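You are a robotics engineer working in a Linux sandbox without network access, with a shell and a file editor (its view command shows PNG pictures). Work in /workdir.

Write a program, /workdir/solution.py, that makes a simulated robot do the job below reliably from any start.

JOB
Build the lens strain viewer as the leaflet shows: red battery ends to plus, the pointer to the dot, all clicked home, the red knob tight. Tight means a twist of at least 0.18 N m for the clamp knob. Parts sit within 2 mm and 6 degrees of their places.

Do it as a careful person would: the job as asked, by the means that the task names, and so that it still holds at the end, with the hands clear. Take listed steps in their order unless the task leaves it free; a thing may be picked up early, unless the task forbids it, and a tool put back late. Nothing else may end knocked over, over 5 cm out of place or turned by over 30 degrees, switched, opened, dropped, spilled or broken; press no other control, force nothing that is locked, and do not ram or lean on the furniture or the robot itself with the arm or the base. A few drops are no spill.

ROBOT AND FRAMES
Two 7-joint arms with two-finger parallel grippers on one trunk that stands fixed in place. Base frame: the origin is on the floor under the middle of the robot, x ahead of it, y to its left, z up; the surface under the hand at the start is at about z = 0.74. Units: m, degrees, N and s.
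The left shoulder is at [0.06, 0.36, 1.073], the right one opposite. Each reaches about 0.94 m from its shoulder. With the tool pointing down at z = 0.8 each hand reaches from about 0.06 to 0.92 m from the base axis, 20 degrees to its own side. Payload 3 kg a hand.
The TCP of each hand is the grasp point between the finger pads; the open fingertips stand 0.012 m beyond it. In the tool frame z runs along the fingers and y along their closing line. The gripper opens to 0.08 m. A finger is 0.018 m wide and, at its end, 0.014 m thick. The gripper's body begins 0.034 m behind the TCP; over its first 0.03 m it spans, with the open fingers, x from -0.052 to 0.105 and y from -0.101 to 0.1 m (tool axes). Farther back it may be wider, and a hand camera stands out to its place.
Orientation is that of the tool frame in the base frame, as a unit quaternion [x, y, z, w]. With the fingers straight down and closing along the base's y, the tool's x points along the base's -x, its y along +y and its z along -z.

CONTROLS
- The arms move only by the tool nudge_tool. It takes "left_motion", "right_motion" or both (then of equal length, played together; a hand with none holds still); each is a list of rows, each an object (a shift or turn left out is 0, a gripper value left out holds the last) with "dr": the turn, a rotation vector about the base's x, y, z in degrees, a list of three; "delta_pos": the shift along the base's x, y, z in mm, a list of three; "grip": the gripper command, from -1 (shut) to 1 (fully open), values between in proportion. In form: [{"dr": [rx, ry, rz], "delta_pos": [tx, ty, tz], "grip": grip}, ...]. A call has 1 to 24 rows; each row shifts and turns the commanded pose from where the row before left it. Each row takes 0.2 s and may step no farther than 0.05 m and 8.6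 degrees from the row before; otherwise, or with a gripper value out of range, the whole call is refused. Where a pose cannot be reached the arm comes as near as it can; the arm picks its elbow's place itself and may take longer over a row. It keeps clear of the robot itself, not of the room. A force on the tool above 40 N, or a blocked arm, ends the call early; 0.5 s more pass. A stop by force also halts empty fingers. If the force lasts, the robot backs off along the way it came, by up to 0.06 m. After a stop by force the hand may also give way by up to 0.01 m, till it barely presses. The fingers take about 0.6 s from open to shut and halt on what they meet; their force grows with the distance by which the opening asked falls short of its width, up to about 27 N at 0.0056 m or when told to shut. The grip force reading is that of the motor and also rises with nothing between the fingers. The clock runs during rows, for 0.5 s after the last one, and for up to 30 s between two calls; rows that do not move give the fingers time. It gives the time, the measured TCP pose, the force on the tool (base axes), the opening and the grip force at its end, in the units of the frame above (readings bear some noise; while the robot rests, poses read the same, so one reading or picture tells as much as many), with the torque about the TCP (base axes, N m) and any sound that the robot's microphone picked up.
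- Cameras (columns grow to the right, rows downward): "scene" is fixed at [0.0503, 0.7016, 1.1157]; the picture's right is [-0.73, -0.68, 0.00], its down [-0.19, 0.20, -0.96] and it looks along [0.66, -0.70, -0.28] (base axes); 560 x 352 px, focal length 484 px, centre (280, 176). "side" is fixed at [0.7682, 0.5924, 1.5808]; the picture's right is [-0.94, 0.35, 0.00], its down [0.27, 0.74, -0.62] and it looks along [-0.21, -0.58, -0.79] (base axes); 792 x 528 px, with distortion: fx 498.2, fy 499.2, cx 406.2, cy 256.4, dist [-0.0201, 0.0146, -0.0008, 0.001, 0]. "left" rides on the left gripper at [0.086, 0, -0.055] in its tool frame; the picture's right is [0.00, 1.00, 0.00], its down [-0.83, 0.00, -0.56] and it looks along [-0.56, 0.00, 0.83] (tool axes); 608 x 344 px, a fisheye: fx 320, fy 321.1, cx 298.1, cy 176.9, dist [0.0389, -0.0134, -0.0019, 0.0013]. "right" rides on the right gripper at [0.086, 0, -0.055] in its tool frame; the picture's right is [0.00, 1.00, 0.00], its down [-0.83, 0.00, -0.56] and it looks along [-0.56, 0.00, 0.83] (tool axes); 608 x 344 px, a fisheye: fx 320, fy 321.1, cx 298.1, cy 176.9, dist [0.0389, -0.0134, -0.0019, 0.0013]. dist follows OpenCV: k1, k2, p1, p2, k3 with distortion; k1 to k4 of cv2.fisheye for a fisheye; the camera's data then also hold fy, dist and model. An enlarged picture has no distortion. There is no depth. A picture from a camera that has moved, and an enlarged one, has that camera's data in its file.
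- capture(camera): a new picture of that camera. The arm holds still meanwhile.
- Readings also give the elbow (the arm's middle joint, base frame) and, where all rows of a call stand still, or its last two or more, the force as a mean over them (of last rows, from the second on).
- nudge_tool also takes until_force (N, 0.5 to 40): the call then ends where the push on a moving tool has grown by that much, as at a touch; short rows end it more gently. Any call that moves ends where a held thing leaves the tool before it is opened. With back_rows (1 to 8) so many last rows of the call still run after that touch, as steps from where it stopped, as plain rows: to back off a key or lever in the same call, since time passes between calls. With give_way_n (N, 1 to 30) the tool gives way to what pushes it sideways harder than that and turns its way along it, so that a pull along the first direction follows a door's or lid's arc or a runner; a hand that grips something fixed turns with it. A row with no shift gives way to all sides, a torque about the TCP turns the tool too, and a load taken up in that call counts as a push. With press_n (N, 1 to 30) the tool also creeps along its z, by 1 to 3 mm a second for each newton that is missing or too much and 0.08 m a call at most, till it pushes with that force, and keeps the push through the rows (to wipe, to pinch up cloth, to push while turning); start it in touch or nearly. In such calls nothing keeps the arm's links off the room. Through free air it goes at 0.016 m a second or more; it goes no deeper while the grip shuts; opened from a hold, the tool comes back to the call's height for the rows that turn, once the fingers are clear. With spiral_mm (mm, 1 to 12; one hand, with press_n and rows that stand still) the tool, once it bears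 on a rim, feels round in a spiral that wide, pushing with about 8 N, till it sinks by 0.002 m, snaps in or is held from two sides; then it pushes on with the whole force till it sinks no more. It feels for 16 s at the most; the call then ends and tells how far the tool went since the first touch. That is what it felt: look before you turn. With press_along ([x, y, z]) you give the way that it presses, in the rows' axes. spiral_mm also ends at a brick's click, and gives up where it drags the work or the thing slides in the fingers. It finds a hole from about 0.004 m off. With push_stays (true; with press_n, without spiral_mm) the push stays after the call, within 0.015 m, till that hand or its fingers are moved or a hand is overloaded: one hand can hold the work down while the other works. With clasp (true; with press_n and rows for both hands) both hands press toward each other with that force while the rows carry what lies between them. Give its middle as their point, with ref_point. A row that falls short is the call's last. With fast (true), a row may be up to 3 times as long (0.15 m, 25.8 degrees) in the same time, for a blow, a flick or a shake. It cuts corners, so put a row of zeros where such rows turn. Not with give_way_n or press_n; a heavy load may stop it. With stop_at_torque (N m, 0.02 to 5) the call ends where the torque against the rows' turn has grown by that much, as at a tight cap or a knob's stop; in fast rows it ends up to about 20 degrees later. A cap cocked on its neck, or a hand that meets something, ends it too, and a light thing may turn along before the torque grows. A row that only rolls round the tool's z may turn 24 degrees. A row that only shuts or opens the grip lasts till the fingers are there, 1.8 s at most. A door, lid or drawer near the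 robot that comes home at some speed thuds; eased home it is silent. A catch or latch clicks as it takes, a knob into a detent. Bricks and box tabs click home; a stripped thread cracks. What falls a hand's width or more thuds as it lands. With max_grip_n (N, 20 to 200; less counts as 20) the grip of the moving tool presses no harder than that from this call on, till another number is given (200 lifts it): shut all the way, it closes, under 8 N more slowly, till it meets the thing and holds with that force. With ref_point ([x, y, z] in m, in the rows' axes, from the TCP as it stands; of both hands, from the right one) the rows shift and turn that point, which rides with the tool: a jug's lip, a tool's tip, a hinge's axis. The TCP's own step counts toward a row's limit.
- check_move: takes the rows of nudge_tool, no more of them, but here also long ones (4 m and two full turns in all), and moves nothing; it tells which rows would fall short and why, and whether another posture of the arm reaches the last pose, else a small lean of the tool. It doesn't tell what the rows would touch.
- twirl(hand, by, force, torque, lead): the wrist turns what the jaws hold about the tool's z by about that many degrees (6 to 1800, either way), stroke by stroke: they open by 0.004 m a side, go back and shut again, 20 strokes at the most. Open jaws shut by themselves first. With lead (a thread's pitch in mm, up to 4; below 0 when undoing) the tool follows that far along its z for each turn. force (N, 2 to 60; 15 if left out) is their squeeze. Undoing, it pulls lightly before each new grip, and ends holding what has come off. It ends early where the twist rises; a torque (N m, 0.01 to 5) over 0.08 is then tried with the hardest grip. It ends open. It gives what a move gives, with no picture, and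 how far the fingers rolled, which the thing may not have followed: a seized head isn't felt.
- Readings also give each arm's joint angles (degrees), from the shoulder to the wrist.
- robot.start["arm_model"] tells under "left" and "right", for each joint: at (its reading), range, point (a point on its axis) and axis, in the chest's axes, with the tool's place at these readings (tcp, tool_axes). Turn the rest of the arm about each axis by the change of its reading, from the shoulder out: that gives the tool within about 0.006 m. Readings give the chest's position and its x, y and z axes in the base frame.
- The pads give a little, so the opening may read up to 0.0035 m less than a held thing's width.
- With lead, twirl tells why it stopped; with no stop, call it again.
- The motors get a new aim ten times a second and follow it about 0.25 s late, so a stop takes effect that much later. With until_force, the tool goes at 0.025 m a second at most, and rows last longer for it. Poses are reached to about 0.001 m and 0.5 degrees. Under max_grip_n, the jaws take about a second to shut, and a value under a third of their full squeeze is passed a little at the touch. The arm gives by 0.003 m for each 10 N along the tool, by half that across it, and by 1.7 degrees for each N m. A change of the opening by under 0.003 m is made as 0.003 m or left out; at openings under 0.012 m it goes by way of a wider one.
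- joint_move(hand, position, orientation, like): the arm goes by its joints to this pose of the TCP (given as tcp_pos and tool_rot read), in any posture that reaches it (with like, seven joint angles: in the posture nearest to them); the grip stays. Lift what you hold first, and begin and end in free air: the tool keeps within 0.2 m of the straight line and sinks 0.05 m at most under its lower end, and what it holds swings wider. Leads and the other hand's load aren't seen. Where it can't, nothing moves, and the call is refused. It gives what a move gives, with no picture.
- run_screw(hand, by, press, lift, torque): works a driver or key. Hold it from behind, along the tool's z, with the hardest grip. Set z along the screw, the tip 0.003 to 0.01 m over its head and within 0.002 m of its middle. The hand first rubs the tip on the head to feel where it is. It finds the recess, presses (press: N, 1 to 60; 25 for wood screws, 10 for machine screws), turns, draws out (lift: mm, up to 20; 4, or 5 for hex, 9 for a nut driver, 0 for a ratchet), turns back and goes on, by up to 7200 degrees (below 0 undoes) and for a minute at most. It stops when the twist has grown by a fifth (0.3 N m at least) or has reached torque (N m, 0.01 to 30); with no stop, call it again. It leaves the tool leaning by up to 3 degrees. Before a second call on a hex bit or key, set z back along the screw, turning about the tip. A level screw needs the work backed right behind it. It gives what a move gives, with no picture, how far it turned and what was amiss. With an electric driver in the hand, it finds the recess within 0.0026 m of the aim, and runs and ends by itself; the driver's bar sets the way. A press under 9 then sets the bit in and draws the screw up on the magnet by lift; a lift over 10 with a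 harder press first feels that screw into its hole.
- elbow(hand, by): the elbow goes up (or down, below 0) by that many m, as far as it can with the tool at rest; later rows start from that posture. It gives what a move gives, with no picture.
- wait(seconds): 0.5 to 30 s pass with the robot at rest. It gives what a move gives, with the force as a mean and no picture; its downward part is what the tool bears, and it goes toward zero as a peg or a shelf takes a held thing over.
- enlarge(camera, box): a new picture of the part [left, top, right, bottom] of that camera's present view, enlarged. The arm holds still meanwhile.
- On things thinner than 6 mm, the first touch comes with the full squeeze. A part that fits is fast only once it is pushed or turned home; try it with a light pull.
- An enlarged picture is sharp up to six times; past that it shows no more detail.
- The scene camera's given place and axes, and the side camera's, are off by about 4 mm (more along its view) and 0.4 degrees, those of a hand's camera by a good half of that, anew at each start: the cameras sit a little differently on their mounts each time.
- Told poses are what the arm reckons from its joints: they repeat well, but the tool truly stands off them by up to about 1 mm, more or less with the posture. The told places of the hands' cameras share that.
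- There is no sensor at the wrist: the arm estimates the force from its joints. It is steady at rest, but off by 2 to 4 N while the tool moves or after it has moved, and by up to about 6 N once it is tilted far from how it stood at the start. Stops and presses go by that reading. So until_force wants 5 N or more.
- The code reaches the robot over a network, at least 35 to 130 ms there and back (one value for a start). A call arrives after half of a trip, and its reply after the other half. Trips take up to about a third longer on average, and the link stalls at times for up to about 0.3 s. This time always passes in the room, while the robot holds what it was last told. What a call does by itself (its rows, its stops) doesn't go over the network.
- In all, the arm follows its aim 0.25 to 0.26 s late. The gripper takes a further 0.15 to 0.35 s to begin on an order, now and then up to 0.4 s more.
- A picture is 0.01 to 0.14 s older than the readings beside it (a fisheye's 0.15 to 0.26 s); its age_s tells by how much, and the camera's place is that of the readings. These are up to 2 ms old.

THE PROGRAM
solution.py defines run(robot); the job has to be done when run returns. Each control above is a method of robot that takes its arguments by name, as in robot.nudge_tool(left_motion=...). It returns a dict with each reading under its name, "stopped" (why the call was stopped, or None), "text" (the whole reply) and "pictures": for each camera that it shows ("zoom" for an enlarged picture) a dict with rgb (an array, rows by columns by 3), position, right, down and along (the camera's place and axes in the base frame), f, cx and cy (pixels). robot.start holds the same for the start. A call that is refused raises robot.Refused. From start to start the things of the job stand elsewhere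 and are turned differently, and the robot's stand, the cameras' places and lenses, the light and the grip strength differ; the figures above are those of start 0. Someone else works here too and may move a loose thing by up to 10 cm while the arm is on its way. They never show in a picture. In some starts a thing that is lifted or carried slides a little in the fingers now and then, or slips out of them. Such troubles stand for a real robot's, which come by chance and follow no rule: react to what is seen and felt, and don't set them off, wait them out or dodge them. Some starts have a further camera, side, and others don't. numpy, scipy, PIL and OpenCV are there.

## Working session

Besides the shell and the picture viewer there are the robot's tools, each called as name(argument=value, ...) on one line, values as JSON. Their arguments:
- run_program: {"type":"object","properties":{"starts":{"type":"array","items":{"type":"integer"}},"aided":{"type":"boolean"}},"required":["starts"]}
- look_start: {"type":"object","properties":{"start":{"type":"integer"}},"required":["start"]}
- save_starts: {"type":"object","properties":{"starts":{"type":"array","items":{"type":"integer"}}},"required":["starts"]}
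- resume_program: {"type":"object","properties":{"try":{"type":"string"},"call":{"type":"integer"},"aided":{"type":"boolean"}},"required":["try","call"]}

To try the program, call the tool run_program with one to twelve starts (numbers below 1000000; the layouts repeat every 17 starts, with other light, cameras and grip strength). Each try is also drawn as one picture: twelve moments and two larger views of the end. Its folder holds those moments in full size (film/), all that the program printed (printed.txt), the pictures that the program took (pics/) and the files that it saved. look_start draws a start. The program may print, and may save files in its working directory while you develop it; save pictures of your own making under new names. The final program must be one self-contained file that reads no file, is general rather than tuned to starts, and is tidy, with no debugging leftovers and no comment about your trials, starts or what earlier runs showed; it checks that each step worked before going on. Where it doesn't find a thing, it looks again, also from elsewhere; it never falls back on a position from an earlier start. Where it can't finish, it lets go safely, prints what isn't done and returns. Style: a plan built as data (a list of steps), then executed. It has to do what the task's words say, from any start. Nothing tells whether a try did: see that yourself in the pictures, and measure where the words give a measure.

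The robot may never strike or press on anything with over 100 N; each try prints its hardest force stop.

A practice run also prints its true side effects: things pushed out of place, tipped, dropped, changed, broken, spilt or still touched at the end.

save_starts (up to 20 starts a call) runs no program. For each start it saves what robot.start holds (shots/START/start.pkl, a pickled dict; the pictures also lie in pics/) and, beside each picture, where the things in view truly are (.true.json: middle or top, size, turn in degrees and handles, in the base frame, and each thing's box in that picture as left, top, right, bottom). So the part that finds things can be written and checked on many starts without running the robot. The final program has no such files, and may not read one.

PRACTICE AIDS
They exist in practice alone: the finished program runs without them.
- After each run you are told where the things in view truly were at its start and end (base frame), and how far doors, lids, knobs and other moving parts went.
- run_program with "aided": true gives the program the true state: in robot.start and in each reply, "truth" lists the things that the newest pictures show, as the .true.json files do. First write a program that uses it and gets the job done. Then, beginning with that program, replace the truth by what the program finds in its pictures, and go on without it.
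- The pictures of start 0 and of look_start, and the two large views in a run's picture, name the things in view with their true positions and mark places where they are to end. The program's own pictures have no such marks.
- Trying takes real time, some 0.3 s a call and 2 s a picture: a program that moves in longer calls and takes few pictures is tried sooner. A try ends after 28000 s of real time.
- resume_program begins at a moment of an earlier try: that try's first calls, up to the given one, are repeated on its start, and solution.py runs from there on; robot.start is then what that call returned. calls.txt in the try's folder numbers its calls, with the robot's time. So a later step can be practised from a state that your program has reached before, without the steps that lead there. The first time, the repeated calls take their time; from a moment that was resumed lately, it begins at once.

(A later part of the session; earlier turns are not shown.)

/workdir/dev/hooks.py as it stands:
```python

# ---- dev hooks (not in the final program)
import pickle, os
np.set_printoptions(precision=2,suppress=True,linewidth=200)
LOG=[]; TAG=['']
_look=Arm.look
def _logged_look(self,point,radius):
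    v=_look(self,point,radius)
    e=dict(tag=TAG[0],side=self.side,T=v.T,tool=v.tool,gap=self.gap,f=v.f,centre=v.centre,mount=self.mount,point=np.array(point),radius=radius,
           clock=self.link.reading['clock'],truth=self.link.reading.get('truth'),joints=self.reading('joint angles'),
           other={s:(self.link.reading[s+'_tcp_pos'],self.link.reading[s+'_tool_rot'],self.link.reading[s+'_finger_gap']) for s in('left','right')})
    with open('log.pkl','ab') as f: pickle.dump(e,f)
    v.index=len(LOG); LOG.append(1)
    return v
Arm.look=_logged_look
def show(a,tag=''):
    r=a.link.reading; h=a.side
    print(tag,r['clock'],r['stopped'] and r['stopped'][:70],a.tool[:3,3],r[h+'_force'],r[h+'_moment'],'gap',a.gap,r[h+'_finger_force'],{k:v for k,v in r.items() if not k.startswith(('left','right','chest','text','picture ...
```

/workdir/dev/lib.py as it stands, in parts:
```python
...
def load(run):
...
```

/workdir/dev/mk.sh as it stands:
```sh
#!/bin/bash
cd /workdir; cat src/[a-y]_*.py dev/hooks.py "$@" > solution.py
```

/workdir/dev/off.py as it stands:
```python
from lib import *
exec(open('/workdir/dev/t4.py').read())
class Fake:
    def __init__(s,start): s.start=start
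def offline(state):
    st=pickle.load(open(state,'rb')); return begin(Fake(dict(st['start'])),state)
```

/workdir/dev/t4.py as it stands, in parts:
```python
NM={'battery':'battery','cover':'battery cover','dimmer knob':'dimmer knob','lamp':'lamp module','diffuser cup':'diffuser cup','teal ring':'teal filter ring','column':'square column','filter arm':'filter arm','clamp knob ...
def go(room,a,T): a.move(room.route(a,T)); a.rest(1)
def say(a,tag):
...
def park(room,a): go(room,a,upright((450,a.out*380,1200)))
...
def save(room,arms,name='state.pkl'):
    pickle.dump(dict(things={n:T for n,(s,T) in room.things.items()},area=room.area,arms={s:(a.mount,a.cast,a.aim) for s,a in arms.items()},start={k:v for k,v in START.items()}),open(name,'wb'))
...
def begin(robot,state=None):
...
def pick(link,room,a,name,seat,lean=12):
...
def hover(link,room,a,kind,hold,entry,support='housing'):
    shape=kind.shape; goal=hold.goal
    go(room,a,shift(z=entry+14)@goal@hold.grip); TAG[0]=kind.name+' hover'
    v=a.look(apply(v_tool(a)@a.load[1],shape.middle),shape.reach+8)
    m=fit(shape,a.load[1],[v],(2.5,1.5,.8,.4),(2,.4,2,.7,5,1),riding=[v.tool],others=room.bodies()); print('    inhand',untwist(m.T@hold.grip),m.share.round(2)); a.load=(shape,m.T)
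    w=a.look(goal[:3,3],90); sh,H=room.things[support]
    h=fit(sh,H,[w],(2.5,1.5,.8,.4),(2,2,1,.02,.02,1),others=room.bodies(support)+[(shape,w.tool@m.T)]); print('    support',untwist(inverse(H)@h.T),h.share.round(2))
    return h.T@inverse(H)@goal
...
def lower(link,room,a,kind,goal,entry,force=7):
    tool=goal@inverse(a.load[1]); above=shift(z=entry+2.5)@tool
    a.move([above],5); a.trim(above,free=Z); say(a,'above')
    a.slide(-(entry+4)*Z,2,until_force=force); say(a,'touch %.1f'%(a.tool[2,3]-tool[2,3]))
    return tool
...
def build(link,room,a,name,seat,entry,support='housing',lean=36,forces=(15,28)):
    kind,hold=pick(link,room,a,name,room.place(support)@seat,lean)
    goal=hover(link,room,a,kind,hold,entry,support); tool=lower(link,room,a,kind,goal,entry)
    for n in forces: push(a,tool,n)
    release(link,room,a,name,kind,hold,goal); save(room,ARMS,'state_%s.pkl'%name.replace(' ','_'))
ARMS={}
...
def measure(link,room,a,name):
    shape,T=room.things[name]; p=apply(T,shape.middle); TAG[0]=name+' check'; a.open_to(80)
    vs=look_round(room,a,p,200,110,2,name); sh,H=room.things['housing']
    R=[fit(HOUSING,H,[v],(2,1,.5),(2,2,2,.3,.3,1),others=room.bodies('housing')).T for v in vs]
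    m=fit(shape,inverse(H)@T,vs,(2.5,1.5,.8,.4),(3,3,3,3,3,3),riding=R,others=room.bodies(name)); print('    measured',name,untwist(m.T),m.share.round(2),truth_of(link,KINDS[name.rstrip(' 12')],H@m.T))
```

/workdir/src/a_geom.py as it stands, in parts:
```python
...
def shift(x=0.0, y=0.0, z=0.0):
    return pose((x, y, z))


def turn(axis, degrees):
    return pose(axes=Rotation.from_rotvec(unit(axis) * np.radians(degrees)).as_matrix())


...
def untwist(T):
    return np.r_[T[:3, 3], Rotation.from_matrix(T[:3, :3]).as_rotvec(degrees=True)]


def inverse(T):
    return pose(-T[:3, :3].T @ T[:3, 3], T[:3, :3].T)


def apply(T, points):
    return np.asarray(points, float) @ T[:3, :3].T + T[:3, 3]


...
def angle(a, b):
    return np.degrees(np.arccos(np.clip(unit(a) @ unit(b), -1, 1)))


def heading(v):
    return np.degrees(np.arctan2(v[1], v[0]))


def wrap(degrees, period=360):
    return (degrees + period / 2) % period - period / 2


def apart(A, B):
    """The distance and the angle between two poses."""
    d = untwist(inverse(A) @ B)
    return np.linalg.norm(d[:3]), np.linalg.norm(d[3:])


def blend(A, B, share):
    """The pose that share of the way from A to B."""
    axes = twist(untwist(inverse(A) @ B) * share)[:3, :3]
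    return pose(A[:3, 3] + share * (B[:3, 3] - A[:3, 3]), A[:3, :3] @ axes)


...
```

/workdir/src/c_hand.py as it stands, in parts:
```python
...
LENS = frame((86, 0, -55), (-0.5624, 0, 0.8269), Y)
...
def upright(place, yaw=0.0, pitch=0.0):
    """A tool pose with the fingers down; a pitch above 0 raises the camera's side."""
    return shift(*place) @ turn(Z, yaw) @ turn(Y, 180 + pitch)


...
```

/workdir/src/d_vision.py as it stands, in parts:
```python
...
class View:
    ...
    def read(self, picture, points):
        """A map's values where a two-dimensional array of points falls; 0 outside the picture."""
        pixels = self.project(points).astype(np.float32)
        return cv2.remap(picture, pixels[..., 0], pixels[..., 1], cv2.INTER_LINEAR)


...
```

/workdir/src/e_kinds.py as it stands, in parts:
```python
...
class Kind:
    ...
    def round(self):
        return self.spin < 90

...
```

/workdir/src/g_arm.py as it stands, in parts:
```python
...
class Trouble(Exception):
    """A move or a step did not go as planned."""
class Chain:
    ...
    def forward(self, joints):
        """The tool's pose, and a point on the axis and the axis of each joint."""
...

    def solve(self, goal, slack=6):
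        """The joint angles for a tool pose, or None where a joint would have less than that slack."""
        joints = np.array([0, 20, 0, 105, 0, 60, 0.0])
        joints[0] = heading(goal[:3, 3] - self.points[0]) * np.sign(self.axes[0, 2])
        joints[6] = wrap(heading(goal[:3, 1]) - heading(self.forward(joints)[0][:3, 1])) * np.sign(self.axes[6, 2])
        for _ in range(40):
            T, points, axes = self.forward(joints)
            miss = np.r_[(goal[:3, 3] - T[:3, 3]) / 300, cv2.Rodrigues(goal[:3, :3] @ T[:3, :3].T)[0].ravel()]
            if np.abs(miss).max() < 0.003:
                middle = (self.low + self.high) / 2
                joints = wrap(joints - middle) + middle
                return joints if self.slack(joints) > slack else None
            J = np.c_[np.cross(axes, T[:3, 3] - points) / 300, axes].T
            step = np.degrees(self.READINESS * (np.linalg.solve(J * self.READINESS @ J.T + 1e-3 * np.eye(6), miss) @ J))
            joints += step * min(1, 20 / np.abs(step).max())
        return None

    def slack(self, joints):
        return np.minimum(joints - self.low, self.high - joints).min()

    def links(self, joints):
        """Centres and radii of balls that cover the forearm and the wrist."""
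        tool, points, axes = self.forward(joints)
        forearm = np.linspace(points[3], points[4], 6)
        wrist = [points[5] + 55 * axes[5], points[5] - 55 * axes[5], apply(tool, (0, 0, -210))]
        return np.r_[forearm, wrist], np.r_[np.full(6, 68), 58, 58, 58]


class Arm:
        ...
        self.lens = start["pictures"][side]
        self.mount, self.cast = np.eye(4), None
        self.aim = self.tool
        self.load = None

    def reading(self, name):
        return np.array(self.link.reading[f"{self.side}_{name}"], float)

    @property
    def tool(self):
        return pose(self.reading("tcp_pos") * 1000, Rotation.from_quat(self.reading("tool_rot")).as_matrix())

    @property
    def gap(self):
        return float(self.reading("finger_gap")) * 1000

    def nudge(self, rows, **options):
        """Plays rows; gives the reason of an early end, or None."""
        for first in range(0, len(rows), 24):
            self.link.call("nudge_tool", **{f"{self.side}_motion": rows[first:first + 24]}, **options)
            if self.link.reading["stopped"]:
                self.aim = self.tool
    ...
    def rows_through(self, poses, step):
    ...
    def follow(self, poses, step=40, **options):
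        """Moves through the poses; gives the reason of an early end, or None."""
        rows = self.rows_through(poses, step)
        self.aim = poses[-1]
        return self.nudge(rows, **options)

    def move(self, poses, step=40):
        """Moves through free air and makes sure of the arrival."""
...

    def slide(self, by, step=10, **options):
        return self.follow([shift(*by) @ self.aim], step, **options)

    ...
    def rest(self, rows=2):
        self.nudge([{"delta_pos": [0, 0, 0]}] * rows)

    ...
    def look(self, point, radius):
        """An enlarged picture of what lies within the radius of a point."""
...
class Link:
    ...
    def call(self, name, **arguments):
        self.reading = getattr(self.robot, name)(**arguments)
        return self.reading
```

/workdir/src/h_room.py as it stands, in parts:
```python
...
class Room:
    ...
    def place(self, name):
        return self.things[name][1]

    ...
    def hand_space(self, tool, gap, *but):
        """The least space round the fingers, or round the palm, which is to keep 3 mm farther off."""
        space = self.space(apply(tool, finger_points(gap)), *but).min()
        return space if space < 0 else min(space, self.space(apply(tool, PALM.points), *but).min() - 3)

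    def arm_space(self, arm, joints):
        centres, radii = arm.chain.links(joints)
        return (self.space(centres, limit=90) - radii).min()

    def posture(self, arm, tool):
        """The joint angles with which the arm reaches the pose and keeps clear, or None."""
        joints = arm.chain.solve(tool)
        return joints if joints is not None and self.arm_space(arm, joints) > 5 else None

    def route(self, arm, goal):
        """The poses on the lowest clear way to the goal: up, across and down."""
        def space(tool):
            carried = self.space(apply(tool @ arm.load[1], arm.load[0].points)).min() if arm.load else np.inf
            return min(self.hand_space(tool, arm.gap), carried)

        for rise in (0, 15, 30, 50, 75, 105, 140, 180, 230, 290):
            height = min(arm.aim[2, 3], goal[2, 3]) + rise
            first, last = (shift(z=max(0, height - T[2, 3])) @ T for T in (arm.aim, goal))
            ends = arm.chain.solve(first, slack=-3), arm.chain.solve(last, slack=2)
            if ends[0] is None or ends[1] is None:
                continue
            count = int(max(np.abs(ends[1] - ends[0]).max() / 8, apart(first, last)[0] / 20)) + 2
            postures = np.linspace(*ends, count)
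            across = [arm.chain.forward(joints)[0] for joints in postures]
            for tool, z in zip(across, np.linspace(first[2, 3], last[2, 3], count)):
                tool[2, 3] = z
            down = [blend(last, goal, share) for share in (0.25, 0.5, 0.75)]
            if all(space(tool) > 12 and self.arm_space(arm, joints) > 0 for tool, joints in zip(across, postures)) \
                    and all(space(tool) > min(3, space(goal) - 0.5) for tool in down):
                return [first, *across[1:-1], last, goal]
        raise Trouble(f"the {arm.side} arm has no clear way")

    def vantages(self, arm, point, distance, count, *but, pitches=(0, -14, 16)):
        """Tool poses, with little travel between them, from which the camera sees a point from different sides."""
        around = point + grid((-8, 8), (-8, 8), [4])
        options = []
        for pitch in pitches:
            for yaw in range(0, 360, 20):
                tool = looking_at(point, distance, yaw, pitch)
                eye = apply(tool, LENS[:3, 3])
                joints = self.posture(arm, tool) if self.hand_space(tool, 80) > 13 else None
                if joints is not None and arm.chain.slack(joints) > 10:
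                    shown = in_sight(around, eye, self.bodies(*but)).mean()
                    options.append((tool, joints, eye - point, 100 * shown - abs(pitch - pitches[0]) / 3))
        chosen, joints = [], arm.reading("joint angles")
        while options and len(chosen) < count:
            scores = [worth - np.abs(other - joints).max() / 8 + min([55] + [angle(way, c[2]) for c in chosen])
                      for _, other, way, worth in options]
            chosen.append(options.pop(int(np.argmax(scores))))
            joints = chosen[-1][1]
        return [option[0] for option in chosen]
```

```bash
cd /workdir && ls runs/020_start15 runs/020_start15/film && cat > /tmp/a.py <<'E'
import sys; sys.path.insert(0,'/workdir/dev')
from off import *
link,room,arms=offline('/workdir/runs/020_start15/state_teal_ring.pkl')
V=load('020'); v=V[-1]; print(v.tag,v.joints,untwist(v.tool),v.gap)
R=arms['right']; R.aim=v.tool; link.reading['right_finger_gap']=0.06
P=room.route(R,upright((450,-380,1200)))
for T in P: print(T[:3,3],heading(T[:3,1]).round(),angle(T[:3,2],-Z).round(),R.chain.solve(T,-10))
rows=R.rows_through(P,40); print(len(rows)); 
for r in rows[:9]: print(np.array(r['delta_pos']),np.array(r['dr']))
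print(R.chain.low,R.chain.high)
E
python /tmp/a.py
```

```text
runs/020_start15:
calls.txt
film
film.png
log.pkl
pics
printed.txt
solution.py
state_diffuser_cup.pkl
state_teal_ring.pkl

runs/020_start15/film:
00_382s.png
01_403s.png
02_403s.png
03_425s.png
04_449s.png
05_449s.png
06_474s.png
07_474s.png
08_502s.png
09_531s.png
10_531s.png
11_542s.png
teal ring built [ 43.6  52.6 -12.6  72.4  10.2  61.6 -14.3] [ 661.4    55.2   840.1    65.99 -161.87    3.4 ] 60.199999999999996
[661.4  55.2 840.1] 134.0 6.0 [34.9  51.8  -0.06 72.61 -1.13 61.12 -8.92]
[666.89  40.25 851.71] 133.0 5.0 [33.67 49.78 -0.06 74.49 -1.1  61.08 -8.71]
[671.58  24.96 863.32] 131.0 5.0 [32.45 47.71 -0.05 76.43 -1.08 61.03 -8.5 ]
[675.29   9.31 874.93] 130.0 5.0 [31.22 45.55 -0.05 78.49 -1.05 60.95 -8.3 ]
[678.04  -6.66 886.54] 129.0 5.0 [30.   43.32 -0.04 80.65 -1.02 60.85 -8.09]
[679.81 -22.89 898.15] 127.0 5.0 [28.78 40.86 -0.04 83.12 -0.99 60.64 -7.89]
[680.6  -39.33 909.76] 126.0 5.0 [27.55 38.55 -0.04 85.33 -0.96 60.57 -7.69]
[680.42 -55.91 921.37] 124.0 4.0 [26.33 36.17 -0.04 87.61 -0.92 60.49 -7.49]
[679.28 -72.6  932.98] 123.0 4.0 [25.11 33.73 -0.03 89.95 -0.89 60.43 -7.29]
[677.19 -89.33 944.59] 121.0 4.0 [23.89 31.22 -0.03 92.31 -0.85 60.39 -7.09]
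[ 674.15 -106.04  956.2 ] 120.0 4.0 [22.67 28.66 -0.03 94.7  -0.82 60.39 -6.89]
[ 670.2  -122.69  967.81] 119.0 4.0 [21.45 26.05 -0.03 97.09 -0.78 60.44 -6.7 ]
[ 665.34 -139.23  979.42] 117.0 3.0 [20.23 23.29 -0.03 99.65 -0.74 60.43 -6.49]
[ 659.62 -155.61  991.03] 116.0 3.0 [ 19.01  20.61  -0.03 101.92  -0.71  60.68  -6.3 ]
[ 653.04 -171.77 1002.64] 114.0 3.0 [ 17.78  17.84  -0.02 104.29  -0.67  60.89  -6.11]
[ 645.65 -187.68 1014.25] 113.0 3.0 [ 16.57  15.18  -0.02 106.42  -0.63  61.25  -5.93]
[ 637.47 -203.29 1025.85] 111.0 3.0 [ 15.35  12.37  -0.02 108.66  -0.59  61.65  -5.74]
[ 628.55 -218.56 1037.46] 110.0 3.0 [ 14.13   9.53  -0.02 110.83  -0.55  62.14  -5.56]
[ 618.92 -233.45 1049.07] 109.0 2.0 [ 12.91   6.64  -0.02 112.94  -0.51  62.73  -5.37]
[ 608.63 -247.92 1060.68] 107.0 2.0 [ 11.69   3.72  -0.02 114.99  -0.47  63.43  -5.19]
[ 597.7  -261.95 1072.29] 106.0 2.0 [ 10.47   0.76  -0.02 116.96  -0.43  64.23  -5.  ]
[ 586.2  -275.49 1083.9 ] 104.0 2.0 [  9.25  -2.09  -0.01 118.7   -0.39  65.17  -4.82]
[ 574.16 -288.53 1095.51] 103.0 2.0 [  8.03  -5.04  -0.01 120.43  -0.35  66.22  -4.63]
[ 561.64 -301.03 1107.12] 101.0 1.0 [  6.81  -7.99  -0.01 122.05  -0.31  67.38  -4.45]
[ 548.68 -312.98 1118.73] 100.0 1.0 [  5.59 -10.95  -0.   123.54  -0.27  68.66  -4.26]
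[ 535.34 -324.36 1130.34] 99.0 1.0 [  4.37 -13.9   -0.   124.91  -0.23  70.06  -4.08]
[ 521.65 -335.15 1141.95] 97.0 1.0 [  3.15 -16.84  -0.   126.15  -0.19  71.58  -3.89]
[ 507.69 -345.34 1153.56] 96.0 1.0 [  1.93 -19.82  -0.   127.28  -0.15  73.24  -3.71]
[ 493.49 -354.92 1165.17] 94.0 1.0 [  0.72 -22.52  -0.   128.08  -0.11  74.98  -3.52]
[ 479.11 -363.9  1176.78] 93.0 0.0 [ -0.5  -25.3   -0.   128.83  -0.08  76.82  -3.33]
[ 464.6  -372.26 1188.39] 91.0 0.0 [ -1.72 -28.    -0.   129.42  -0.04  78.76  -3.14]
[ 450. -380. 1200.] 90.0 0.0 [ -2.94 -30.62  -0.   129.84  -0.    80.78  -2.94]
[ 450. -380. 1200.] 90.0 0.0 [ -2.94 -30.62  -0.   129.84  -0.    80.78  -2.94]
33
[0. 0. 0.] [ 0. -0.  0.]
[  5.49 -14.95  11.61] [ 0.11 -0.15 -1.44]
[  4.68 -15.28  11.61] [ 0.11 -0.15 -1.44]
[  3.72 -15.65  11.61] [ 0.1  -0.15 -1.44]
[  2.75 -15.97  11.61] [ 0.1  -0.15 -1.44]
[  1.77 -16.23  11.61] [ 0.1  -0.15 -1.44]
[  0.79 -16.44  11.61] [ 0.1  -0.15 -1.44]
[ -0.18 -16.59  11.61] [ 0.1  -0.15 -1.44]
[ -1.14 -16.68  11.61] [ 0.09 -0.16 -1.44]
[-164.  -99. -164.   22. -164.  -33. -209.] [164.  99. 164. 174. 164. 179. 119.]
```

View /workdir/runs/020_start15/film/11_542s.png

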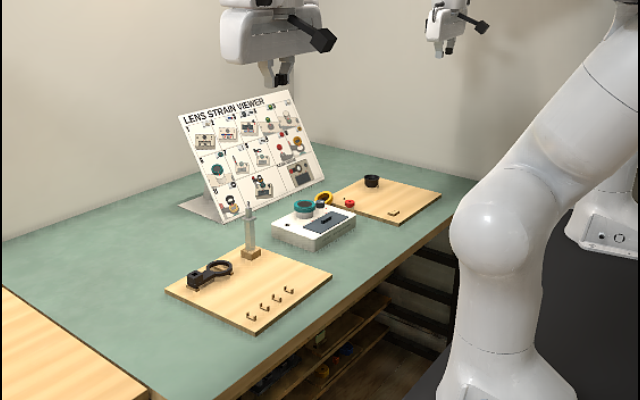

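```bash
cd /workdir && cat > /tmp/a.py <<'E'
import sys; sys.path.insert(0,'/workdir/dev')
from off import *
for r in ('019','020'):
  V=load(r)
  for v in V: print(r,v.tag,v.side,v.joints,v.tool[:3,3].round(), 'other',np.array(v.other['left'][0])*1000)
E
python /tmp/a.py | tail -32
```

```text
019 teal ring pre right [ 11.9  15.6  -3.3 161.5   6.2 -13.6   2.1] [ 466. -317.  802.] other [ 450.5  380.5 1199.7]
019 teal ring hover right [34.1 52.5  1.2 72.3 -2.5 60.9 -8.6] [660.  56. 834.] other [ 450.6  380.4 1199.7]
019 teal ring hover right [34.1 52.5  1.2 72.3 -2.5 60.9 -8.6] [660.  56. 834.] other [ 450.6  380.4 1199.7]
019 teal ring built right [33.8 50.   1.5 74.5 -2.6 60.2 -9.1] [660.  55. 850.] other [ 450.6  380.4 1199.6]
019 column near left [  1.7  10.    9.  123.7  -2.4  46.4  12.2] [609. 258. 958.] other [609.4 258.3 958.1]
019 column near left [ -12.7   20.5   20.   109.7   -8.8   51.5 -108.3] [676. 297. 958.] other [676.1 296.9 958.1]
019 column pre left [ -5.2  22.1  15.5 115.4  -8.2  43.6 -72.3] [654. 259. 907.] other [653.9 258.8 907.1]
019 column hover left [  5.4  29.   17.7 105.1 -11.7  47.8 -60.9] [660. 123. 906.] other [659.9 123.3 905.7]
019 column hover left [  5.4  29.   17.7 105.1 -11.7  47.8 -60.9] [660. 123. 906.] other [659.9 123.3 905.7]
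019 column built left [  5.5  29.3  17.7 104.9 -11.8  47.8 -60.8] [660. 122. 904.] other [660.1 122.2 903.7]
019 column check left [  4.3  23.6  16.7 107.4  -8.8  50.3 -54.4] [656. 149. 941.] other [655.9 148.6 940.7]
019 column check left [  -8.5   34.5   35.6   96.5  -23.5   56.5 -164.5] [685. 113. 940.] other [685.3 113.1 940.5]
019 filter arm near left [ -24.1   27.2   21.3  110.5  -13.7   44.3 -135.1] [683. 404. 896.] other [683.  404.  896.2]
019 filter arm near left [-21.4  14.8  14.1 133.9  17.6  23.2 -63.7] [605. 423. 884.] other [604.8 422.6 883.9]
019 filter arm pre left [-16.4  30.5  10.4 116.4  -9.8  34.  -87.3] [654. 422. 823.] other [653.9 421.6 822.7]
019 filter arm hover left [  3.5  26.7  20.1 104.  -11.5  51.4 -60.9] [660. 122. 936.] other [660.4 122.2 935.7]
019 filter arm hover left [  3.5  26.7  20.1 104.  -11.5  51.4 -60.9] [660. 122. 936.] other [660.4 122.2 935.7]
019 filter arm built left [  3.7  29.   19.5 104.3 -12.6  49.1 -61. ] [662. 124. 911.] other [661.8 124.2 911.3]
019 filter arm check left [  2.6  25.2  22.7  99.6 -11.2  57.1 -70.3] [667. 109. 981.] other [667.  109.  980.8]
019 filter arm check left [  -7.1   36.5   41.    89.3  -25.7   64.4 -179.9] [682.  66. 981.] other [682.4  65.9 980.9]
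020 diffuser cup near right [ -14.6   11.1   33.4  142.7  -12.5   28.4 -171. ] [ 503. -195.  864.] other [ 450.3  380.2 1199.6]
020 diffuser cup near right [ -15.     8.9   28.2  146.7   21.8   26.3 -106.9] [ 494. -239.  857.] other [ 450.3  380.4 1199.6]
020 diffuser cup pre right [ 11.6  15.4   7.7 144.9  -6.1  20.3 -18.3] [ 489. -201.  815.] other [ 450.4  380.3 1199.6]
020 diffuser cup hover right [27.4 48.7  9.5 80.7 -9.  51.2 -6.1] [660.  55. 837.] other [ 450.3  380.3 1199.6]
020 diffuser cup hover right [27.4 48.7  9.5 80.7 -9.  51.2 -6.1] [660.  55. 837.] other [ 450.3  380.3 1199.6]
020 diffuser cup built right [27.7 49.9  9.2 79.6 -9.  51.5 -5.6] [660.  56. 829.] other [ 450.4  380.3 1199.5]
020 teal ring near right [-11.    2.7  14.3 155.6  -1.   21.5 -75.6] [ 464. -334.  852.] other [ 450.3  380.3 1199.6]
020 teal ring near right [ -16.7    5.9   22.2  151.2   -5.7   23.7 -188.9] [ 484. -312.  852.] other [ 450.4  380.3 1199.6]
020 teal ring pre right [  3.1  16.   10.2 160.6  27.  -14.2 -14.3] [ 465. -317.  803.] other [ 450.3  380.3 1199.6]
020 teal ring hover right [ 43.9  53.3 -12.9  72.7  10.7  60.7 -14.9] [660.  56. 832.] other [ 450.4  380.3 1199.6]
020 teal ring hover right [ 43.9  53.3 -12.9  72.7  10.7  60.7 -14.9] [660.  56. 832.] other [ 450.4  380.3 1199.6]
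020 teal ring built right [ 43.6  52.6 -12.6  72.4  10.2  61.6 -14.3] [661.  55. 840.] other [ 450.4  380.3 1199.6]
```

```bash
cd /workdir && cat > dev/r.py <<'E'
def run(robot):
    link,room,arms=begin(robot,'/workdir/runs/020_start15/state_teal_ring.pkl'); ARMS.update(arms); L,R=arms['left'],arms['right']; H=room.place('housing')
    print(R.reading('joint angles'),R.reading('elbow'),R.tool[:3,3],robot.start['text'][-300:])
    for k in range(6):
        R.slide((0,0,0)); print(R.reading('joint angles'),R.reading('elbow'),R.tool[:3,3])
        break
    for T in [upright((450,-380,1200)),upright((500,-380,1100)),upright((560,-300,1100)),upright((450,-380,1200))]:
        print(R.follow([T]),R.reading('joint angles'),R.reading('elbow'),R.tool[:3,3])
    print(room.area)
E
dev/mk.sh dev/t4.py dev/r.py
```

```text
(no output)
```

resume_program(try="020_start15", call=342, aided=true)

```text
start 15: the program ran to its end; ended at 549 s after 5 calls; force stops 0; side effects: none; picture: runs/021_start15/film.png
truly, at the start (base frame, m): diffuser cup middle [0.489, -0.202, 0.766], turned 102.0 degrees; teal filter ring middle [0.467, -0.317, 0.756], turned -93.0 degrees; filter arm middle [0.655, 0.381, 0.771], turned -88.0 degrees; yellow filter ring middle [0.71, -0.093, 0.757], turned -88.0 degrees; eyepiece middle [0.669, -0.274, 0.766], turned -44.0 degrees; battery middle [0.704, 0.276, 0.759], turned 171.0 degrees; battery middle [0.493, 0.228, 0.759], turned -28.0 degrees; battery cover middle [0.559, 0.413, 0.761], turned -111.0 degrees; lamp module middle [0.713, -0.196, 0.763], turned 19.0 degrees; square column middle [0.654, 0.259, 0.821], turned -88.0 degrees; clamp knob middle [0.634, -0.108, 0.759], turned -72.0 degrees; dimmer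 knob middle [0.735, -0.285, 0.753], turned 45.0 degrees; left strain viewer parts board middle [0.581, 0.336, 0.755], turned -88.0 degrees; right strain viewer parts board middle [0.599, -0.225, 0.75], turned -90.0 degrees; viewer housing middle [0.629, 0.055, 0.764], turned -90.0 degrees
truly, at the end (base frame, m): diffuser cup middle [0.66, 0.056, 0.792], turned 104.0 degrees; teal filter ring middle [0.66, 0.056, 0.804], turned -49.0 degrees; filter arm middle [0.655, 0.381, 0.771], turned -88.0 degrees; yellow filter ring middle [0.71, -0.093, 0.757], turned -88.0 degrees; eyepiece middle [0.669, -0.274, 0.766], turned -44.0 degrees; battery cover middle [0.592, 0.056, 0.783], turned -90.0 degrees; lamp module middle [0.66, 0.056, 0.79], turned 90.0 degrees; square column middle [0.654, 0.259, 0.821], turned -88.0 degrees; clamp knob middle [0.634, -0.108, 0.759], turned -72.0 degrees; dimmer knob middle [0.662, -0.011, 0.786], turned -90.0 degrees
[ 33.8 -23.1 -27.7 127.6 -11.   73.9   5.2] [ 0.03 -0.42  1.39] [ 505.8 -346.  1152.8] [120.0, -260.0]
the right forearm leant on something, up to 22 N
chest position: [0.0004, 0.0005, 1.073]
chest axes: [[1.0, -0.0001, -0.0003], [0.0001, 1.0, -0.0005], [0.0003, 0.0005, 1.0]]
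stops so far: 1
stopped in row 6 (right hand): the arm was blocked; the commanded pose is now the measured one
[ 33.8 -23.1 -27.7 127.5 -11.   73.9   5.2] [ 0.03 -0.42  1.39] [ 505.8 -346.1 1152.9]
stopped in row 2 (right hand): the arm was blocked (forearm on something outside); the commanded pose is now the measured one [ 29.5 -22.7 -23.9 127.8  -9.7  74.    4.5] [ 0.03 -0.42  1.39] [ 502.9 -346.3 1153.7]
None [ 26.4 -22.2 -26.6 135.1 -10.5  65.5   5.7] [ 0.03 -0.42  1.39] [ 499.6 -380.1 1099.9]
None [ 30.9  -9.3 -22.9 123.9  -3.9  64.9  10.1] [ 0.1  -0.37  1.4 ] [ 560.5 -299.5 1100. ]
stopped in row 5 (right hand): the arm was blocked; the commanded pose is now the measured one [ 22.9 -27.8 -18.8 129.9  -8.8  76.9   8.3] [-0.   -0.41  1.39] [ 474.7 -358.7 1172.7]
[[1175.73  641.11]
 [ 626.04  652.49]
 [ 469.18  646.03]
 [ 405.36  605.14]
 [ 405.24  604.42]
 [ 403.98  582.8 ]
 [ 403.21  404.77]
 [ 402.93  333.74]
 [ 402.41  167.67]
 [ 402.24    3.16]
 [ 402.26   -7.79]
 [ 402.74 -471.88]
 [ 403.74 -492.96]
 [ 403.99 -494.41]
 [ 459.06 -536.01]
 [ 464.21 -536.18]
 [ 469.33 -536.35]
 [ 631.65 -541.51]
 [ 891.27 -540.91]
 [1173.97 -532.97]]
```

```bash
cd /workdir && cat > dev/r.py <<'E'
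def run(robot):
    link,room,arms=begin(robot,'/workdir/runs/020_start15/state_teal_ring.pkl'); ARMS.update(arms); L,R=arms['left'],arms['right']; H=room.place('housing')
    print(robot.start['text'])
    robot.capture(camera='scene')
    for yaw,pitch in ((-110,-62),(-135,-70)):
        T=upright((620,250,1250),yaw,pitch); print(L.chain.solve(T),(T@LENS)[:3,2]); print(L.follow([T]),L.reading('joint angles'))
        L.rest(2); robot.capture(camera='left')
    try: robot.capture(camera='side')
    except Exception as e: print(e)
    print(robot.start['arm_model']['right'])
E
dev/mk.sh dev/t4.py dev/r.py
```

```text
(no output)
```

resume_program(try="020_start15", call=342, aided=false)

```text
start 15: the program ran to its end; ended at 549 s after 8 calls; force stops 0; side effects: none; picture: runs/022_start15/film.png
truly, at the start (base frame, m): diffuser cup middle [0.489, -0.202, 0.766], turned 102.0 degrees; teal filter ring middle [0.467, -0.317, 0.756], turned -93.0 degrees; filter arm middle [0.655, 0.381, 0.771], turned -88.0 degrees; yellow filter ring middle [0.71, -0.093, 0.757], turned -88.0 degrees; eyepiece middle [0.669, -0.274, 0.766], turned -44.0 degrees; battery middle [0.704, 0.276, 0.759], turned 171.0 degrees; battery middle [0.493, 0.228, 0.759], turned -28.0 degrees; battery cover middle [0.559, 0.413, 0.761], turned -111.0 degrees; lamp module middle [0.713, -0.196, 0.763], turned 19.0 degrees; square column middle [0.654, 0.259, 0.821], turned -88.0 degrees; clamp knob middle [0.634, -0.108, 0.759], turned -72.0 degrees; dimmer knob middle [0.735, -0.285, 0.753], turned 45.0 degrees; left strain viewer parts board middle [0.581, 0.336, 0.755], turned -88.0 degrees; right strain viewer parts board middle [0.599, -0.225, 0.75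], turned -90.0 degrees; viewer housing middle [0.629, 0.055, 0.764], turned -90.0 degrees
truly, at the end (base frame, m): diffuser cup middle [0.66, 0.056, 0.792], turned 104.0 degrees; teal filter ring middle [0.66, 0.056, 0.804], turned -49.0 degrees; filter arm middle [0.655, 0.381, 0.771], turned -88.0 degrees; yellow filter ring middle [0.71, -0.093, 0.757], turned -88.0 degrees; eyepiece middle [0.669, -0.274, 0.766], turned -44.0 degrees; battery cover middle [0.592, 0.056, 0.783], turned -90.0 degrees; square column middle [0.654, 0.259, 0.821], turned -88.0 degrees; clamp knob middle [0.634, -0.108, 0.759], turned -72.0 degrees; dimmer knob middle [0.662, -0.011, 0.786], turned -90.0 degrees; right strain viewer parts board middle [0.599, -0.225, 0.75], turned -90.0 degrees
clock: 541.7
left_tcp_pos: [0.4506, 0.3807, 1.1993]
left_tool_rot: [0.0, 1.0, 0.002, 0.001]
left_force: [-0.6, 1.5, -0.9]
left_moment: [-0.27, -0.12, -0.01]
left_finger_gap: 0.0129
left_finger_force: 0.0
left_joint angles: [-4.3, -30.6, 1.1, 129.9, 0.4, 80.6, -3.4]
left_elbow: [-0.0289, 0.3521, 1.387]
right_tcp_pos: [0.5058, -0.346, 1.1528]
right_tool_rot: [-0.052, 0.999, -0.001, -0.004]
right_force: [-0.2, 0.9, -2.3]
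right_moment: [-0.14, -0.02, 0.06]
right_finger_gap: 0.0602
right_finger_force: 0.1
right_joint angles: [33.8, -23.1, -27.7, 127.6, -11.0, 73.9, 5.2]
right_elbow: [0.0339, -0.4241, 1.392]
right joints allow a turn about the tool's z of: [120.0, -260.0]
the right forearm leant on something, up to 22 N
chest position: [0.0004, 0.0005, 1.073]
chest axes: [[1.0, -0.0001, -0.0003], [0.0001, 1.0, -0.0005], [0.0003, 0.0005, 1.0]]
stops so far: 1
stopped in row 6 (right hand): the arm was blocked; the commanded pose is now the measured one
[  -8.58   13.31    0.91   86.5    55.52  108.95 -112.65] [-0.34 -0.93  0.11]
None [  13.6   14.6  -25.3   85.8   60.6  112.9 -114.7]
[  -7.55   35.35    1.5    56.07   57.59  136.45 -114.93] [-0.69 -0.69  0.25]
None [   3.4   36.5  -18.    54.9   66.9  141.2 -117.4]
{'at': [5.24, 2.69, 3.7, 113.26, -0.2, 64.04, 9.0], 'range': [[-164.0, 164.0], [-99.0, 99.0], [-164.0, 164.0], [6.0, 174.0], [-164.0, 164.0], [-33.0, 179.0], [-209.0, 119.0]], 'point': [[0.06, -0.36, 0.0], [0.06, -0.36, 0.0], [0.0748, -0.3586, 0.3157], [0.1562, -0.3458, 0.3118], [0.5329, -0.2863, 0.218], [0.5329, -0.2863, 0.218], [0.6199, -0.2725, 0.111]], 'axis': [[0.0, 0.0, 1.0], [-0.0913, 0.9958, 0.0], [0.0467, 0.0043, 0.9989], [-0.1553, 0.9879, 0.003], [0.8881, 0.141, -0.4374], [-0.1568, 0.9876, -0.0001], [0.0004, 0.0, -1.0]], 'slides': [False, False, False, False, False, False, False], 'tcp': [0.6199, -0.2725, 0.011], 'tool_axes': [[-1.0, -0.0003, -0.0004], [-0.0003, 1.0, 0.0], [0.0004, 0.0, -1.0]]}
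```

```bash
cd /workdir && ls runs/022_start15/pics; python - <<'E'
import cv2,glob,numpy as np
fs=sorted(glob.glob('/workdir/runs/022_start15/pics/*.png'))[-4:]
ims=[cv2.resize(cv2.imread(f),(640,380)) for f in fs]
while len(ims)<4: ims.append(ims[0]*0)
cv2.imwrite('/workdir/pics/a.png',np.vstack([np.hstack(ims[:2]),np.hstack(ims[2:])])); print(fs)
E
```

```text
392_scene.json
392_scene.png
395_left.json
395_left.png
398_left.json
398_left.png
399_side.json
399_side.png
['/workdir/runs/022_start15/pics/392_scene.png', '/workdir/runs/022_start15/pics/395_left.png', '/workdir/runs/022_start15/pics/398_left.png', '/workdir/runs/022_start15/pics/399_side.png']
```

View /workdir/pics/a.png

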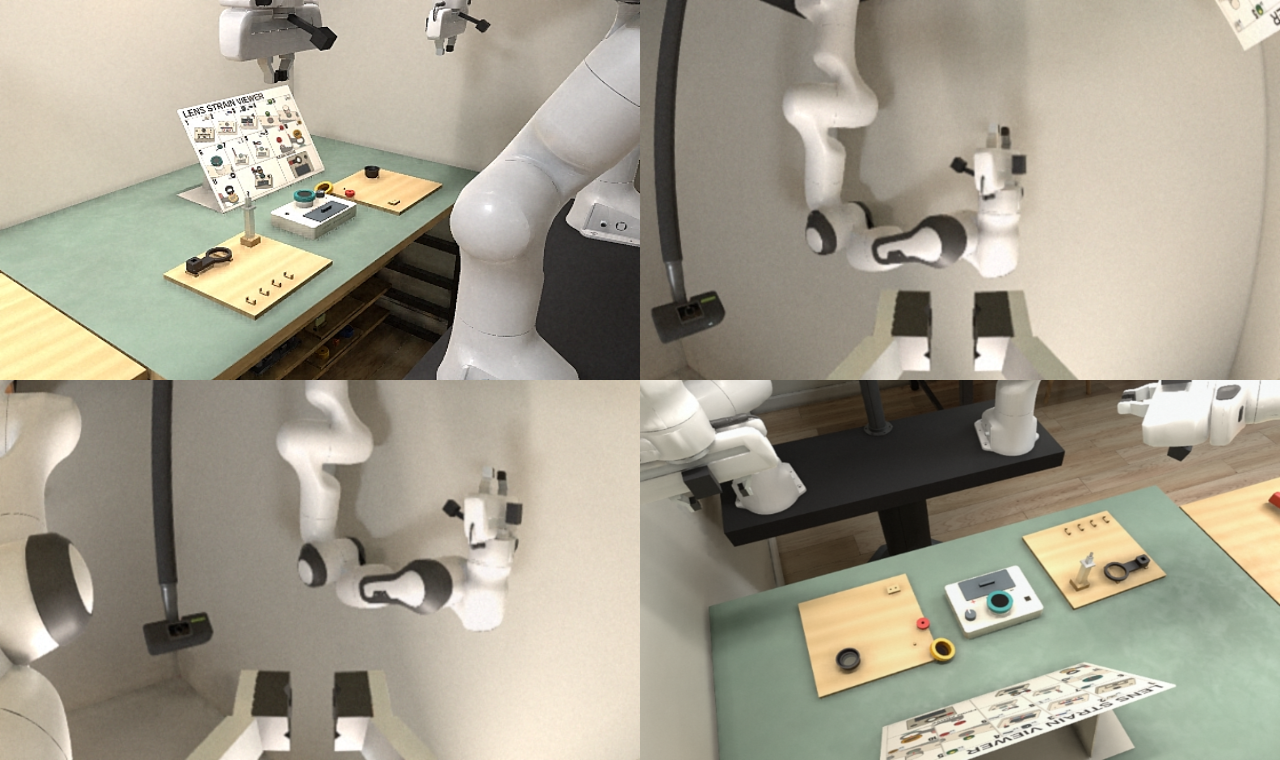

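```bash
cd /workdir && cat > dev/r.py <<'E'
import time
def run(robot):
    link,room,arms=begin(robot,'/workdir/runs/020_start15/state_teal_ring.pkl'); ARMS.update(arms); L,R=arms['left'],arms['right']; H=room.place('housing')
    for T in [upright((520,-330,1100)),upright((600,-100,1000),150,10),upright((600,-100,1000),-60,-20),upright((605,-100,1000),-60,-20),upright((450,-300,950),30,-30),upright((750,-200,950),100,20),upright((450,-380,1200))]:
        q=R.chain.solve(T); q0=R.reading('joint angles'); c=link.reading['clock']; t=time.time()
        try: link.call('joint_move',hand='right',position=list(T[:3,3]/1000),orientation=list(Rotation.from_matrix(T[:3,:3]).as_quat()),like=list(q))
        except robot.Refused as e: print('refused',e); continue
        print('dq max %.0f, %.1f s, real %.1f'%(np.abs(q-q0).max(),link.reading['clock']-c,time.time()-t),R.reading('joint angles')-q,untwist(inverse(T)@R.tool),R.reading('elbow'),link.reading['stopped'])
        R.aim=T; R.rest(2); print('    rest',untwist(inverse(T)@R.tool),R.reading('joint angles')-q,untwist(inverse(R.chain.forward(R.reading('joint angles'))[0])@R.tool))
    print(link.reading['text'])
E
dev/mk.sh dev/t4.py dev/r.py
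```

```text
(no output)
```

resume_program(try="020_start15", call=341, aided=false)

```text
start 15: the program ran to its end; ended at 569 s after 14 calls; force stops 0; side effects: none; picture: runs/023_start15/film.png
truly, at the start (base frame, m): diffuser cup middle [0.489, -0.202, 0.766], turned 102.0 degrees; teal filter ring middle [0.467, -0.317, 0.756], turned -93.0 degrees; filter arm middle [0.655, 0.381, 0.771], turned -88.0 degrees; yellow filter ring middle [0.71, -0.093, 0.757], turned -88.0 degrees; eyepiece middle [0.669, -0.274, 0.766], turned -44.0 degrees; battery middle [0.704, 0.276, 0.759], turned 171.0 degrees; battery middle [0.493, 0.228, 0.759], turned -28.0 degrees; battery cover middle [0.559, 0.413, 0.761], turned -111.0 degrees; lamp module middle [0.713, -0.196, 0.763], turned 19.0 degrees; square column middle [0.654, 0.259, 0.821], turned -88.0 degrees; clamp knob middle [0.634, -0.108, 0.759], turned -72.0 degrees; dimmer knob middle [0.735, -0.285, 0.753], turned 45.0 degrees; left strain viewer parts board middle [0.581, 0.336, 0.755], turned -88.0 degrees; right strain viewer parts board middle [0.599, -0.225, 0.75], turned -90.0 degrees; viewer housing middle [0.629, 0.055, 0.764], turned -90.0 degrees
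truly, at the end (base frame, m): diffuser cup middle [0.66, 0.056, 0.792], turned 104.0 degrees; teal filter ring middle [0.66, 0.056, 0.804], turned -49.0 degrees; filter arm middle [0.655, 0.381, 0.771], turned -88.0 degrees; yellow filter ring middle [0.71, -0.093, 0.757], turned -88.0 degrees; eyepiece middle [0.669, -0.274, 0.766], turned -44.0 degrees; battery cover middle [0.592, 0.056, 0.783], turned -90.0 degrees; lamp module middle [0.66, 0.056, 0.79], turned 90.0 degrees; square column middle [0.654, 0.259, 0.821], turned -88.0 degrees; clamp knob middle [0.634, -0.108, 0.759], turned -72.0 degrees; dimmer knob middle [0.662, -0.011, 0.786], turned -90.0 degrees
   0.09  0.4  -0.02  0.39 -0.16 -0.39] [ 0.62 -0.22 -0.46  0.02 -0.03 -0.01]
dq max 118, 3.5 s, real 1.5 [-3.06  0.02  3.22 -0.09 -0.76  0.17  0.49] [-0.05  0.27 -0.11  0.06 -0.03 -0.08] [ 0.18 -0.3   1.37] None
    rest [ 0.01  0.22  0.    0.05 -0.04  0.03] [-3.06  0.12  3.22 -0.09 -0.86  0.17  0.49] [ 0.21  0.42 -0.49  0.13 -0.07  0.15]
dq max 219, 5.8 s, real 2.4 [ 0.5   0.1  -0.64 -0.08  0.46 -0.03 -0.56] [ 0.09 -0.31  0.07  0.12  0.23 -0.23] [ 0.19 -0.28  1.36] None
    rest [ 0.01 -0.36  0.1   0.1   0.22 -0.33] [ 0.5   0.1  -0.64 -0.08  0.46 -0.03 -0.56] [ 0.26 -0.52 -0.57 -0.02 -0.01 -0.13]
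dq max 1, 0.7 s, real 0.3 [ 0.53  0.12 -0.73 -0.13  0.5   0.01 -0.62] [-0.34 -0.11  0.23  0.12  0.23 -0.23] [ 0.2  -0.28  1.36] None
    rest [-0.47 -0.21  0.38  0.1   0.22 -0.33] [ 0.53  0.12 -0.73 -0.13  0.5   0.01 -0.62] [ 0.45 -0.46 -0.35 -0.05 -0.   -0.16]
dq max 177, 4.9 s, real 2.1 [ 0.13  0.04 -0.23 -0.08 -0.29  0.07  0.61] [-0.15  0.31 -0.14 -0.15  0.05  0.41] [ 0.04 -0.38  1.4 ] None
    rest [-0.18  0.26 -0.01 -0.15  0.05  0.41] [ 0.13  0.04 -0.13 -0.08 -0.39  0.07  0.61] [ 0.82 -0.09 -0.1  -0.08  0.03  0.18]
dq max 83, 3.1 s, real 1.4 [-0.33  0.06  0.38 -0.18 -0.21 -0.06 -0.12] [ 0.07  0.2  -0.29  0.16 -0.12 -0.11] [ 0.3  -0.28  1.28] None
    rest [-0.06  0.38 -0.34  0.25 -0.19 -0.09] [-0.33  0.06  0.38 -0.08 -0.11 -0.16 -0.12] [-0.13  0.5  -0.19  0.07 -0.02 -0.04]
dq max 69, 2.8 s, real 1.2 [ 0.58 -0.04 -0.5   0.02 -0.11 -0.08  0.09] [ 0.   -0.5   0.   -0.11 -0.11  0.  ] [-0.03 -0.36  1.39] None
    rest [-0.1  -0.4   0.1  -0.11 -0.11 -0.11] [ 0.58  0.06 -0.5  -0.08 -0.11 -0.08  0.09] [ 0.59 -0.45  0.27  0.03 -0.01 -0.04]
clock: 569.3
left_tcp_pos: [0.4503, 0.3804, 1.1996]
left_tool_rot: [0.0, 1.0, 0.002, 0.001]
left_force: [-0.7, 1.0, -0.1]
left_mean force: [-0.63, 0.91, -0.3]
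left_moment: [-0.21, -0.13, 0.01]
left_finger_gap: 0.0129
left_finger_force: 0.1
left_joint angles: [-4.3, -30.6, 1.1, 129.9, 0.4, 80.6, -3.4]
left_elbow: [-0.0289, 0.3521, 1.387]
right_tcp_pos: [0.4501, -0.3804, 1.1999]
right_tool_rot: [-0.001, 1.0, 0.001, 0.001]
right_force: [-0.7, 2.6, -2.1]
right_mean force: [-0.7, 2.6, -2.1]
right_moment: [-0.35, -0.03, 0.05]
right_finger_gap: 0.0602
right_finger_force: 0.2
right_joint angles: [-2.4, -30.6, -0.5, 129.8, -0.1, 80.7, -2.9]
right_elbow: [-0.03, -0.357, 1.3871]
right joints allow a turn about the tool's z of: [180.0, -270.0]
chest position: [0.0002, 0.0, 1.073]
chest axes: [[1.0, 0.0, 0.0], [0.0, 1.0, 0.0], [0.0, 0.0, 1.0]]
```

```bash
cd /workdir && python - <<'E'
import re
p='src/g_arm.py'; s=open(p).read()
s=s.replace('''    def solve(self, goal, slack=6):
        """The joint angles for a tool pose, or None where a joint would have less than that slack."""
        joints = np.array([0, 20, 0, 105, 0, 60, 0.0])
        joints[0] = heading(goal[:3, 3] - self.points[0]) * np.sign(self.axes[0, 2])
        joints[6] = wrap(heading(goal[:3, 1]) - heading(self.forward(joints)[0][:3, 1])) * np.sign(self.axes[6, 2])
        for _ in range(40):
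''','''    def guess(self, goal):
        joints = np.array([0, 20, 0, 105, 0, 60, 0.0])
        joints[0] = heading(goal[:3, 3] - self.points[0]) * np.sign(self.axes[0, 2])
        joints[6] = wrap(heading(goal[:3, 1]) - heading(self.forward(joints)[0][:3, 1])) * np.sign(self.axes[6, 2])
        return joints

    def solve(self, goal, slack=6, near=None):
        """The joint angles for a tool pose, or None where a joint would have less than that slack."""
        joints = self.guess(goal) if near is None else np.array(near)
        for _ in range(40):
''')
s=s.replace('''        """Centres and radii of balls that cover the forearm and the wrist."""
        tool, points, axes = self.forward(joints)
        forearm = np.linspace(points[3], points[4], 6)
        wrist = [points[5] + 55 * axes[5], points[5] - 55 * axes[5], apply(tool, (0, 0, -210))]
        return np.r_[forearm, wrist], np.r_[np.full(6, 68), 58, 58, 58]
''','''        """Centres and radii of balls that cover the elbow, the forearm and the wrist."""
        tool, points, axes = self.forward(joints)
        elbow = [points[3] + 65 * axes[3], points[3] - 65 * axes[3]]
        forearm = np.linspace(points[3], points[4], 6)
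        wrist = [points[5] + 70 * axes[5], points[5] - 55 * axes[5], apply(tool, (0, 0, -210))]
        return np.r_[elbow, forearm, wrist], np.r_[np.full(8, 68), 58, 58, 58]
''')
s=s.replace('''    def slide(self, by''','''    def swing(self, joints, goal):
        """Goes by the joints to a pose in free air, in the given posture."""
        self.link.call("joint_move", hand=self.side, position=list(goal[:3, 3] / 1000), like=list(joints),
                       orientation=list(Rotation.from_matrix(goal[:3, :3]).as_quat()))
        self.aim = goal
        if self.link.reading["stopped"] or apart(self.tool, goal)[0] > 10:
            self.aim = self.tool
            raise Trouble(f"the {self.side} arm was stopped: {self.link.reading['stopped']}")

    def slide(self, by''')
s=s.replace('''    @property
    def gap(self):''','''    @property
    def joints(self):
        return self.reading("joint angles")

    @property
    def gap(self):''')
open(p,'w').write(s)
p='src/h_room.py'; s=open(p).read()
a=s.index('    def route('); b=s.index('    def vantages(')
s=s[:a]+'''    def route(self, arm, goal):
        """The lowest clear way to the goal: the pose to rise to, the pose to sink from, and the postures for them."""
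        def space(tool):
            carried = self.space(apply(tool @ arm.load[1], arm.load[0].points)).min() if arm.load else np.inf
            return min(self.hand_space(tool, arm.gap), carried)

        for rise in (0, 15, 30, 50, 75, 105, 140, 180, 230, 290):
            height = min(arm.aim[2, 3], goal[2, 3]) + rise
            first, last = (shift(z=max(0, height - T[2, 3])) @ T for T in (arm.aim, goal))
            ends = arm.chain.solve(first, -3, arm.joints), arm.chain.solve(last, 2)
            if ends[0] is None or ends[1] is None:
                continue
            count = int(max(np.abs(ends[1] - ends[0]).max() / 8, apart(first, last)[0] / 20)) + 2
            down = [blend(last, goal, share) for share in (0.25, 0.5, 0.75)]
            if all(space(arm.chain.forward(joints)[0]) > 12 and self.arm_space(arm, joints) > 0
                   for joints in np.linspace(*ends, count)) \\
                    and all(space(tool) > min(3, space(goal) - 0.5) for tool in down):
                return first, last, ends
        raise Trouble(f"the {arm.side} arm has no clear way")

    def go(self, arm, goal):
        first, last, ends = self.route(arm, goal)
        if first[2, 3] > arm.aim[2, 3]:
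            arm.move([first], 25)
        stages = int(np.abs(ends[1] - ends[0])[:6].max() / 60) + 1
        for joints in np.linspace(*ends, stages + 1)[1:-1]:
            arm.swing(joints, arm.chain.forward(joints)[0])
        arm.swing(ends[1], last)
        if last[2, 3] > goal[2, 3]:
            arm.move([goal], 25)
        arm.rest(1)

'''+s[b:]
s=s.replace('arm.reading("joint angles")','arm.joints')
open(p,'w').write(s)
p='dev/t4.py'; s=open(p).read()
s=s.replace("def go(room,a,T): a.move(room.route(a,T)); a.rest(1)","def go(room,a,T): room.go(a,T)")
open(p,'w').write(s)
E
cat > dev/r.py <<'E'
def run(robot):
    link,room,arms=begin(robot,'/workdir/runs/020_start15/state_teal_ring.pkl'); ARMS.update(arms); L,R=arms['left'],arms['right']; H=room.place('housing')
    park(room,R)
    build(link,room,L,'column',shift(31,68,-15.7),15.7); measure(link,room,L,'column')
    build(link,room,L,'filter arm',shift(0,0,96.2)@turn(Z,-90-heading(room.place('column')[:3,0])),39,support='column'); measure(link,room,L,'filter arm'); park(room,L)
    kind,hold=pick(link,room,R,'clamp knob',room.place('column')@shift(z=120),0)
    goal=hover(link,room,R,kind,hold,15,'filter arm'); tool=lower(link,room,R,kind,goal,15); save(room,arms,'state_stud.pkl')
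    TAG[0]='stud'; R.look(goal[:3,3],40)
E
dev/mk.sh dev/t4.py dev/r.py
```

```text
(no output)
```

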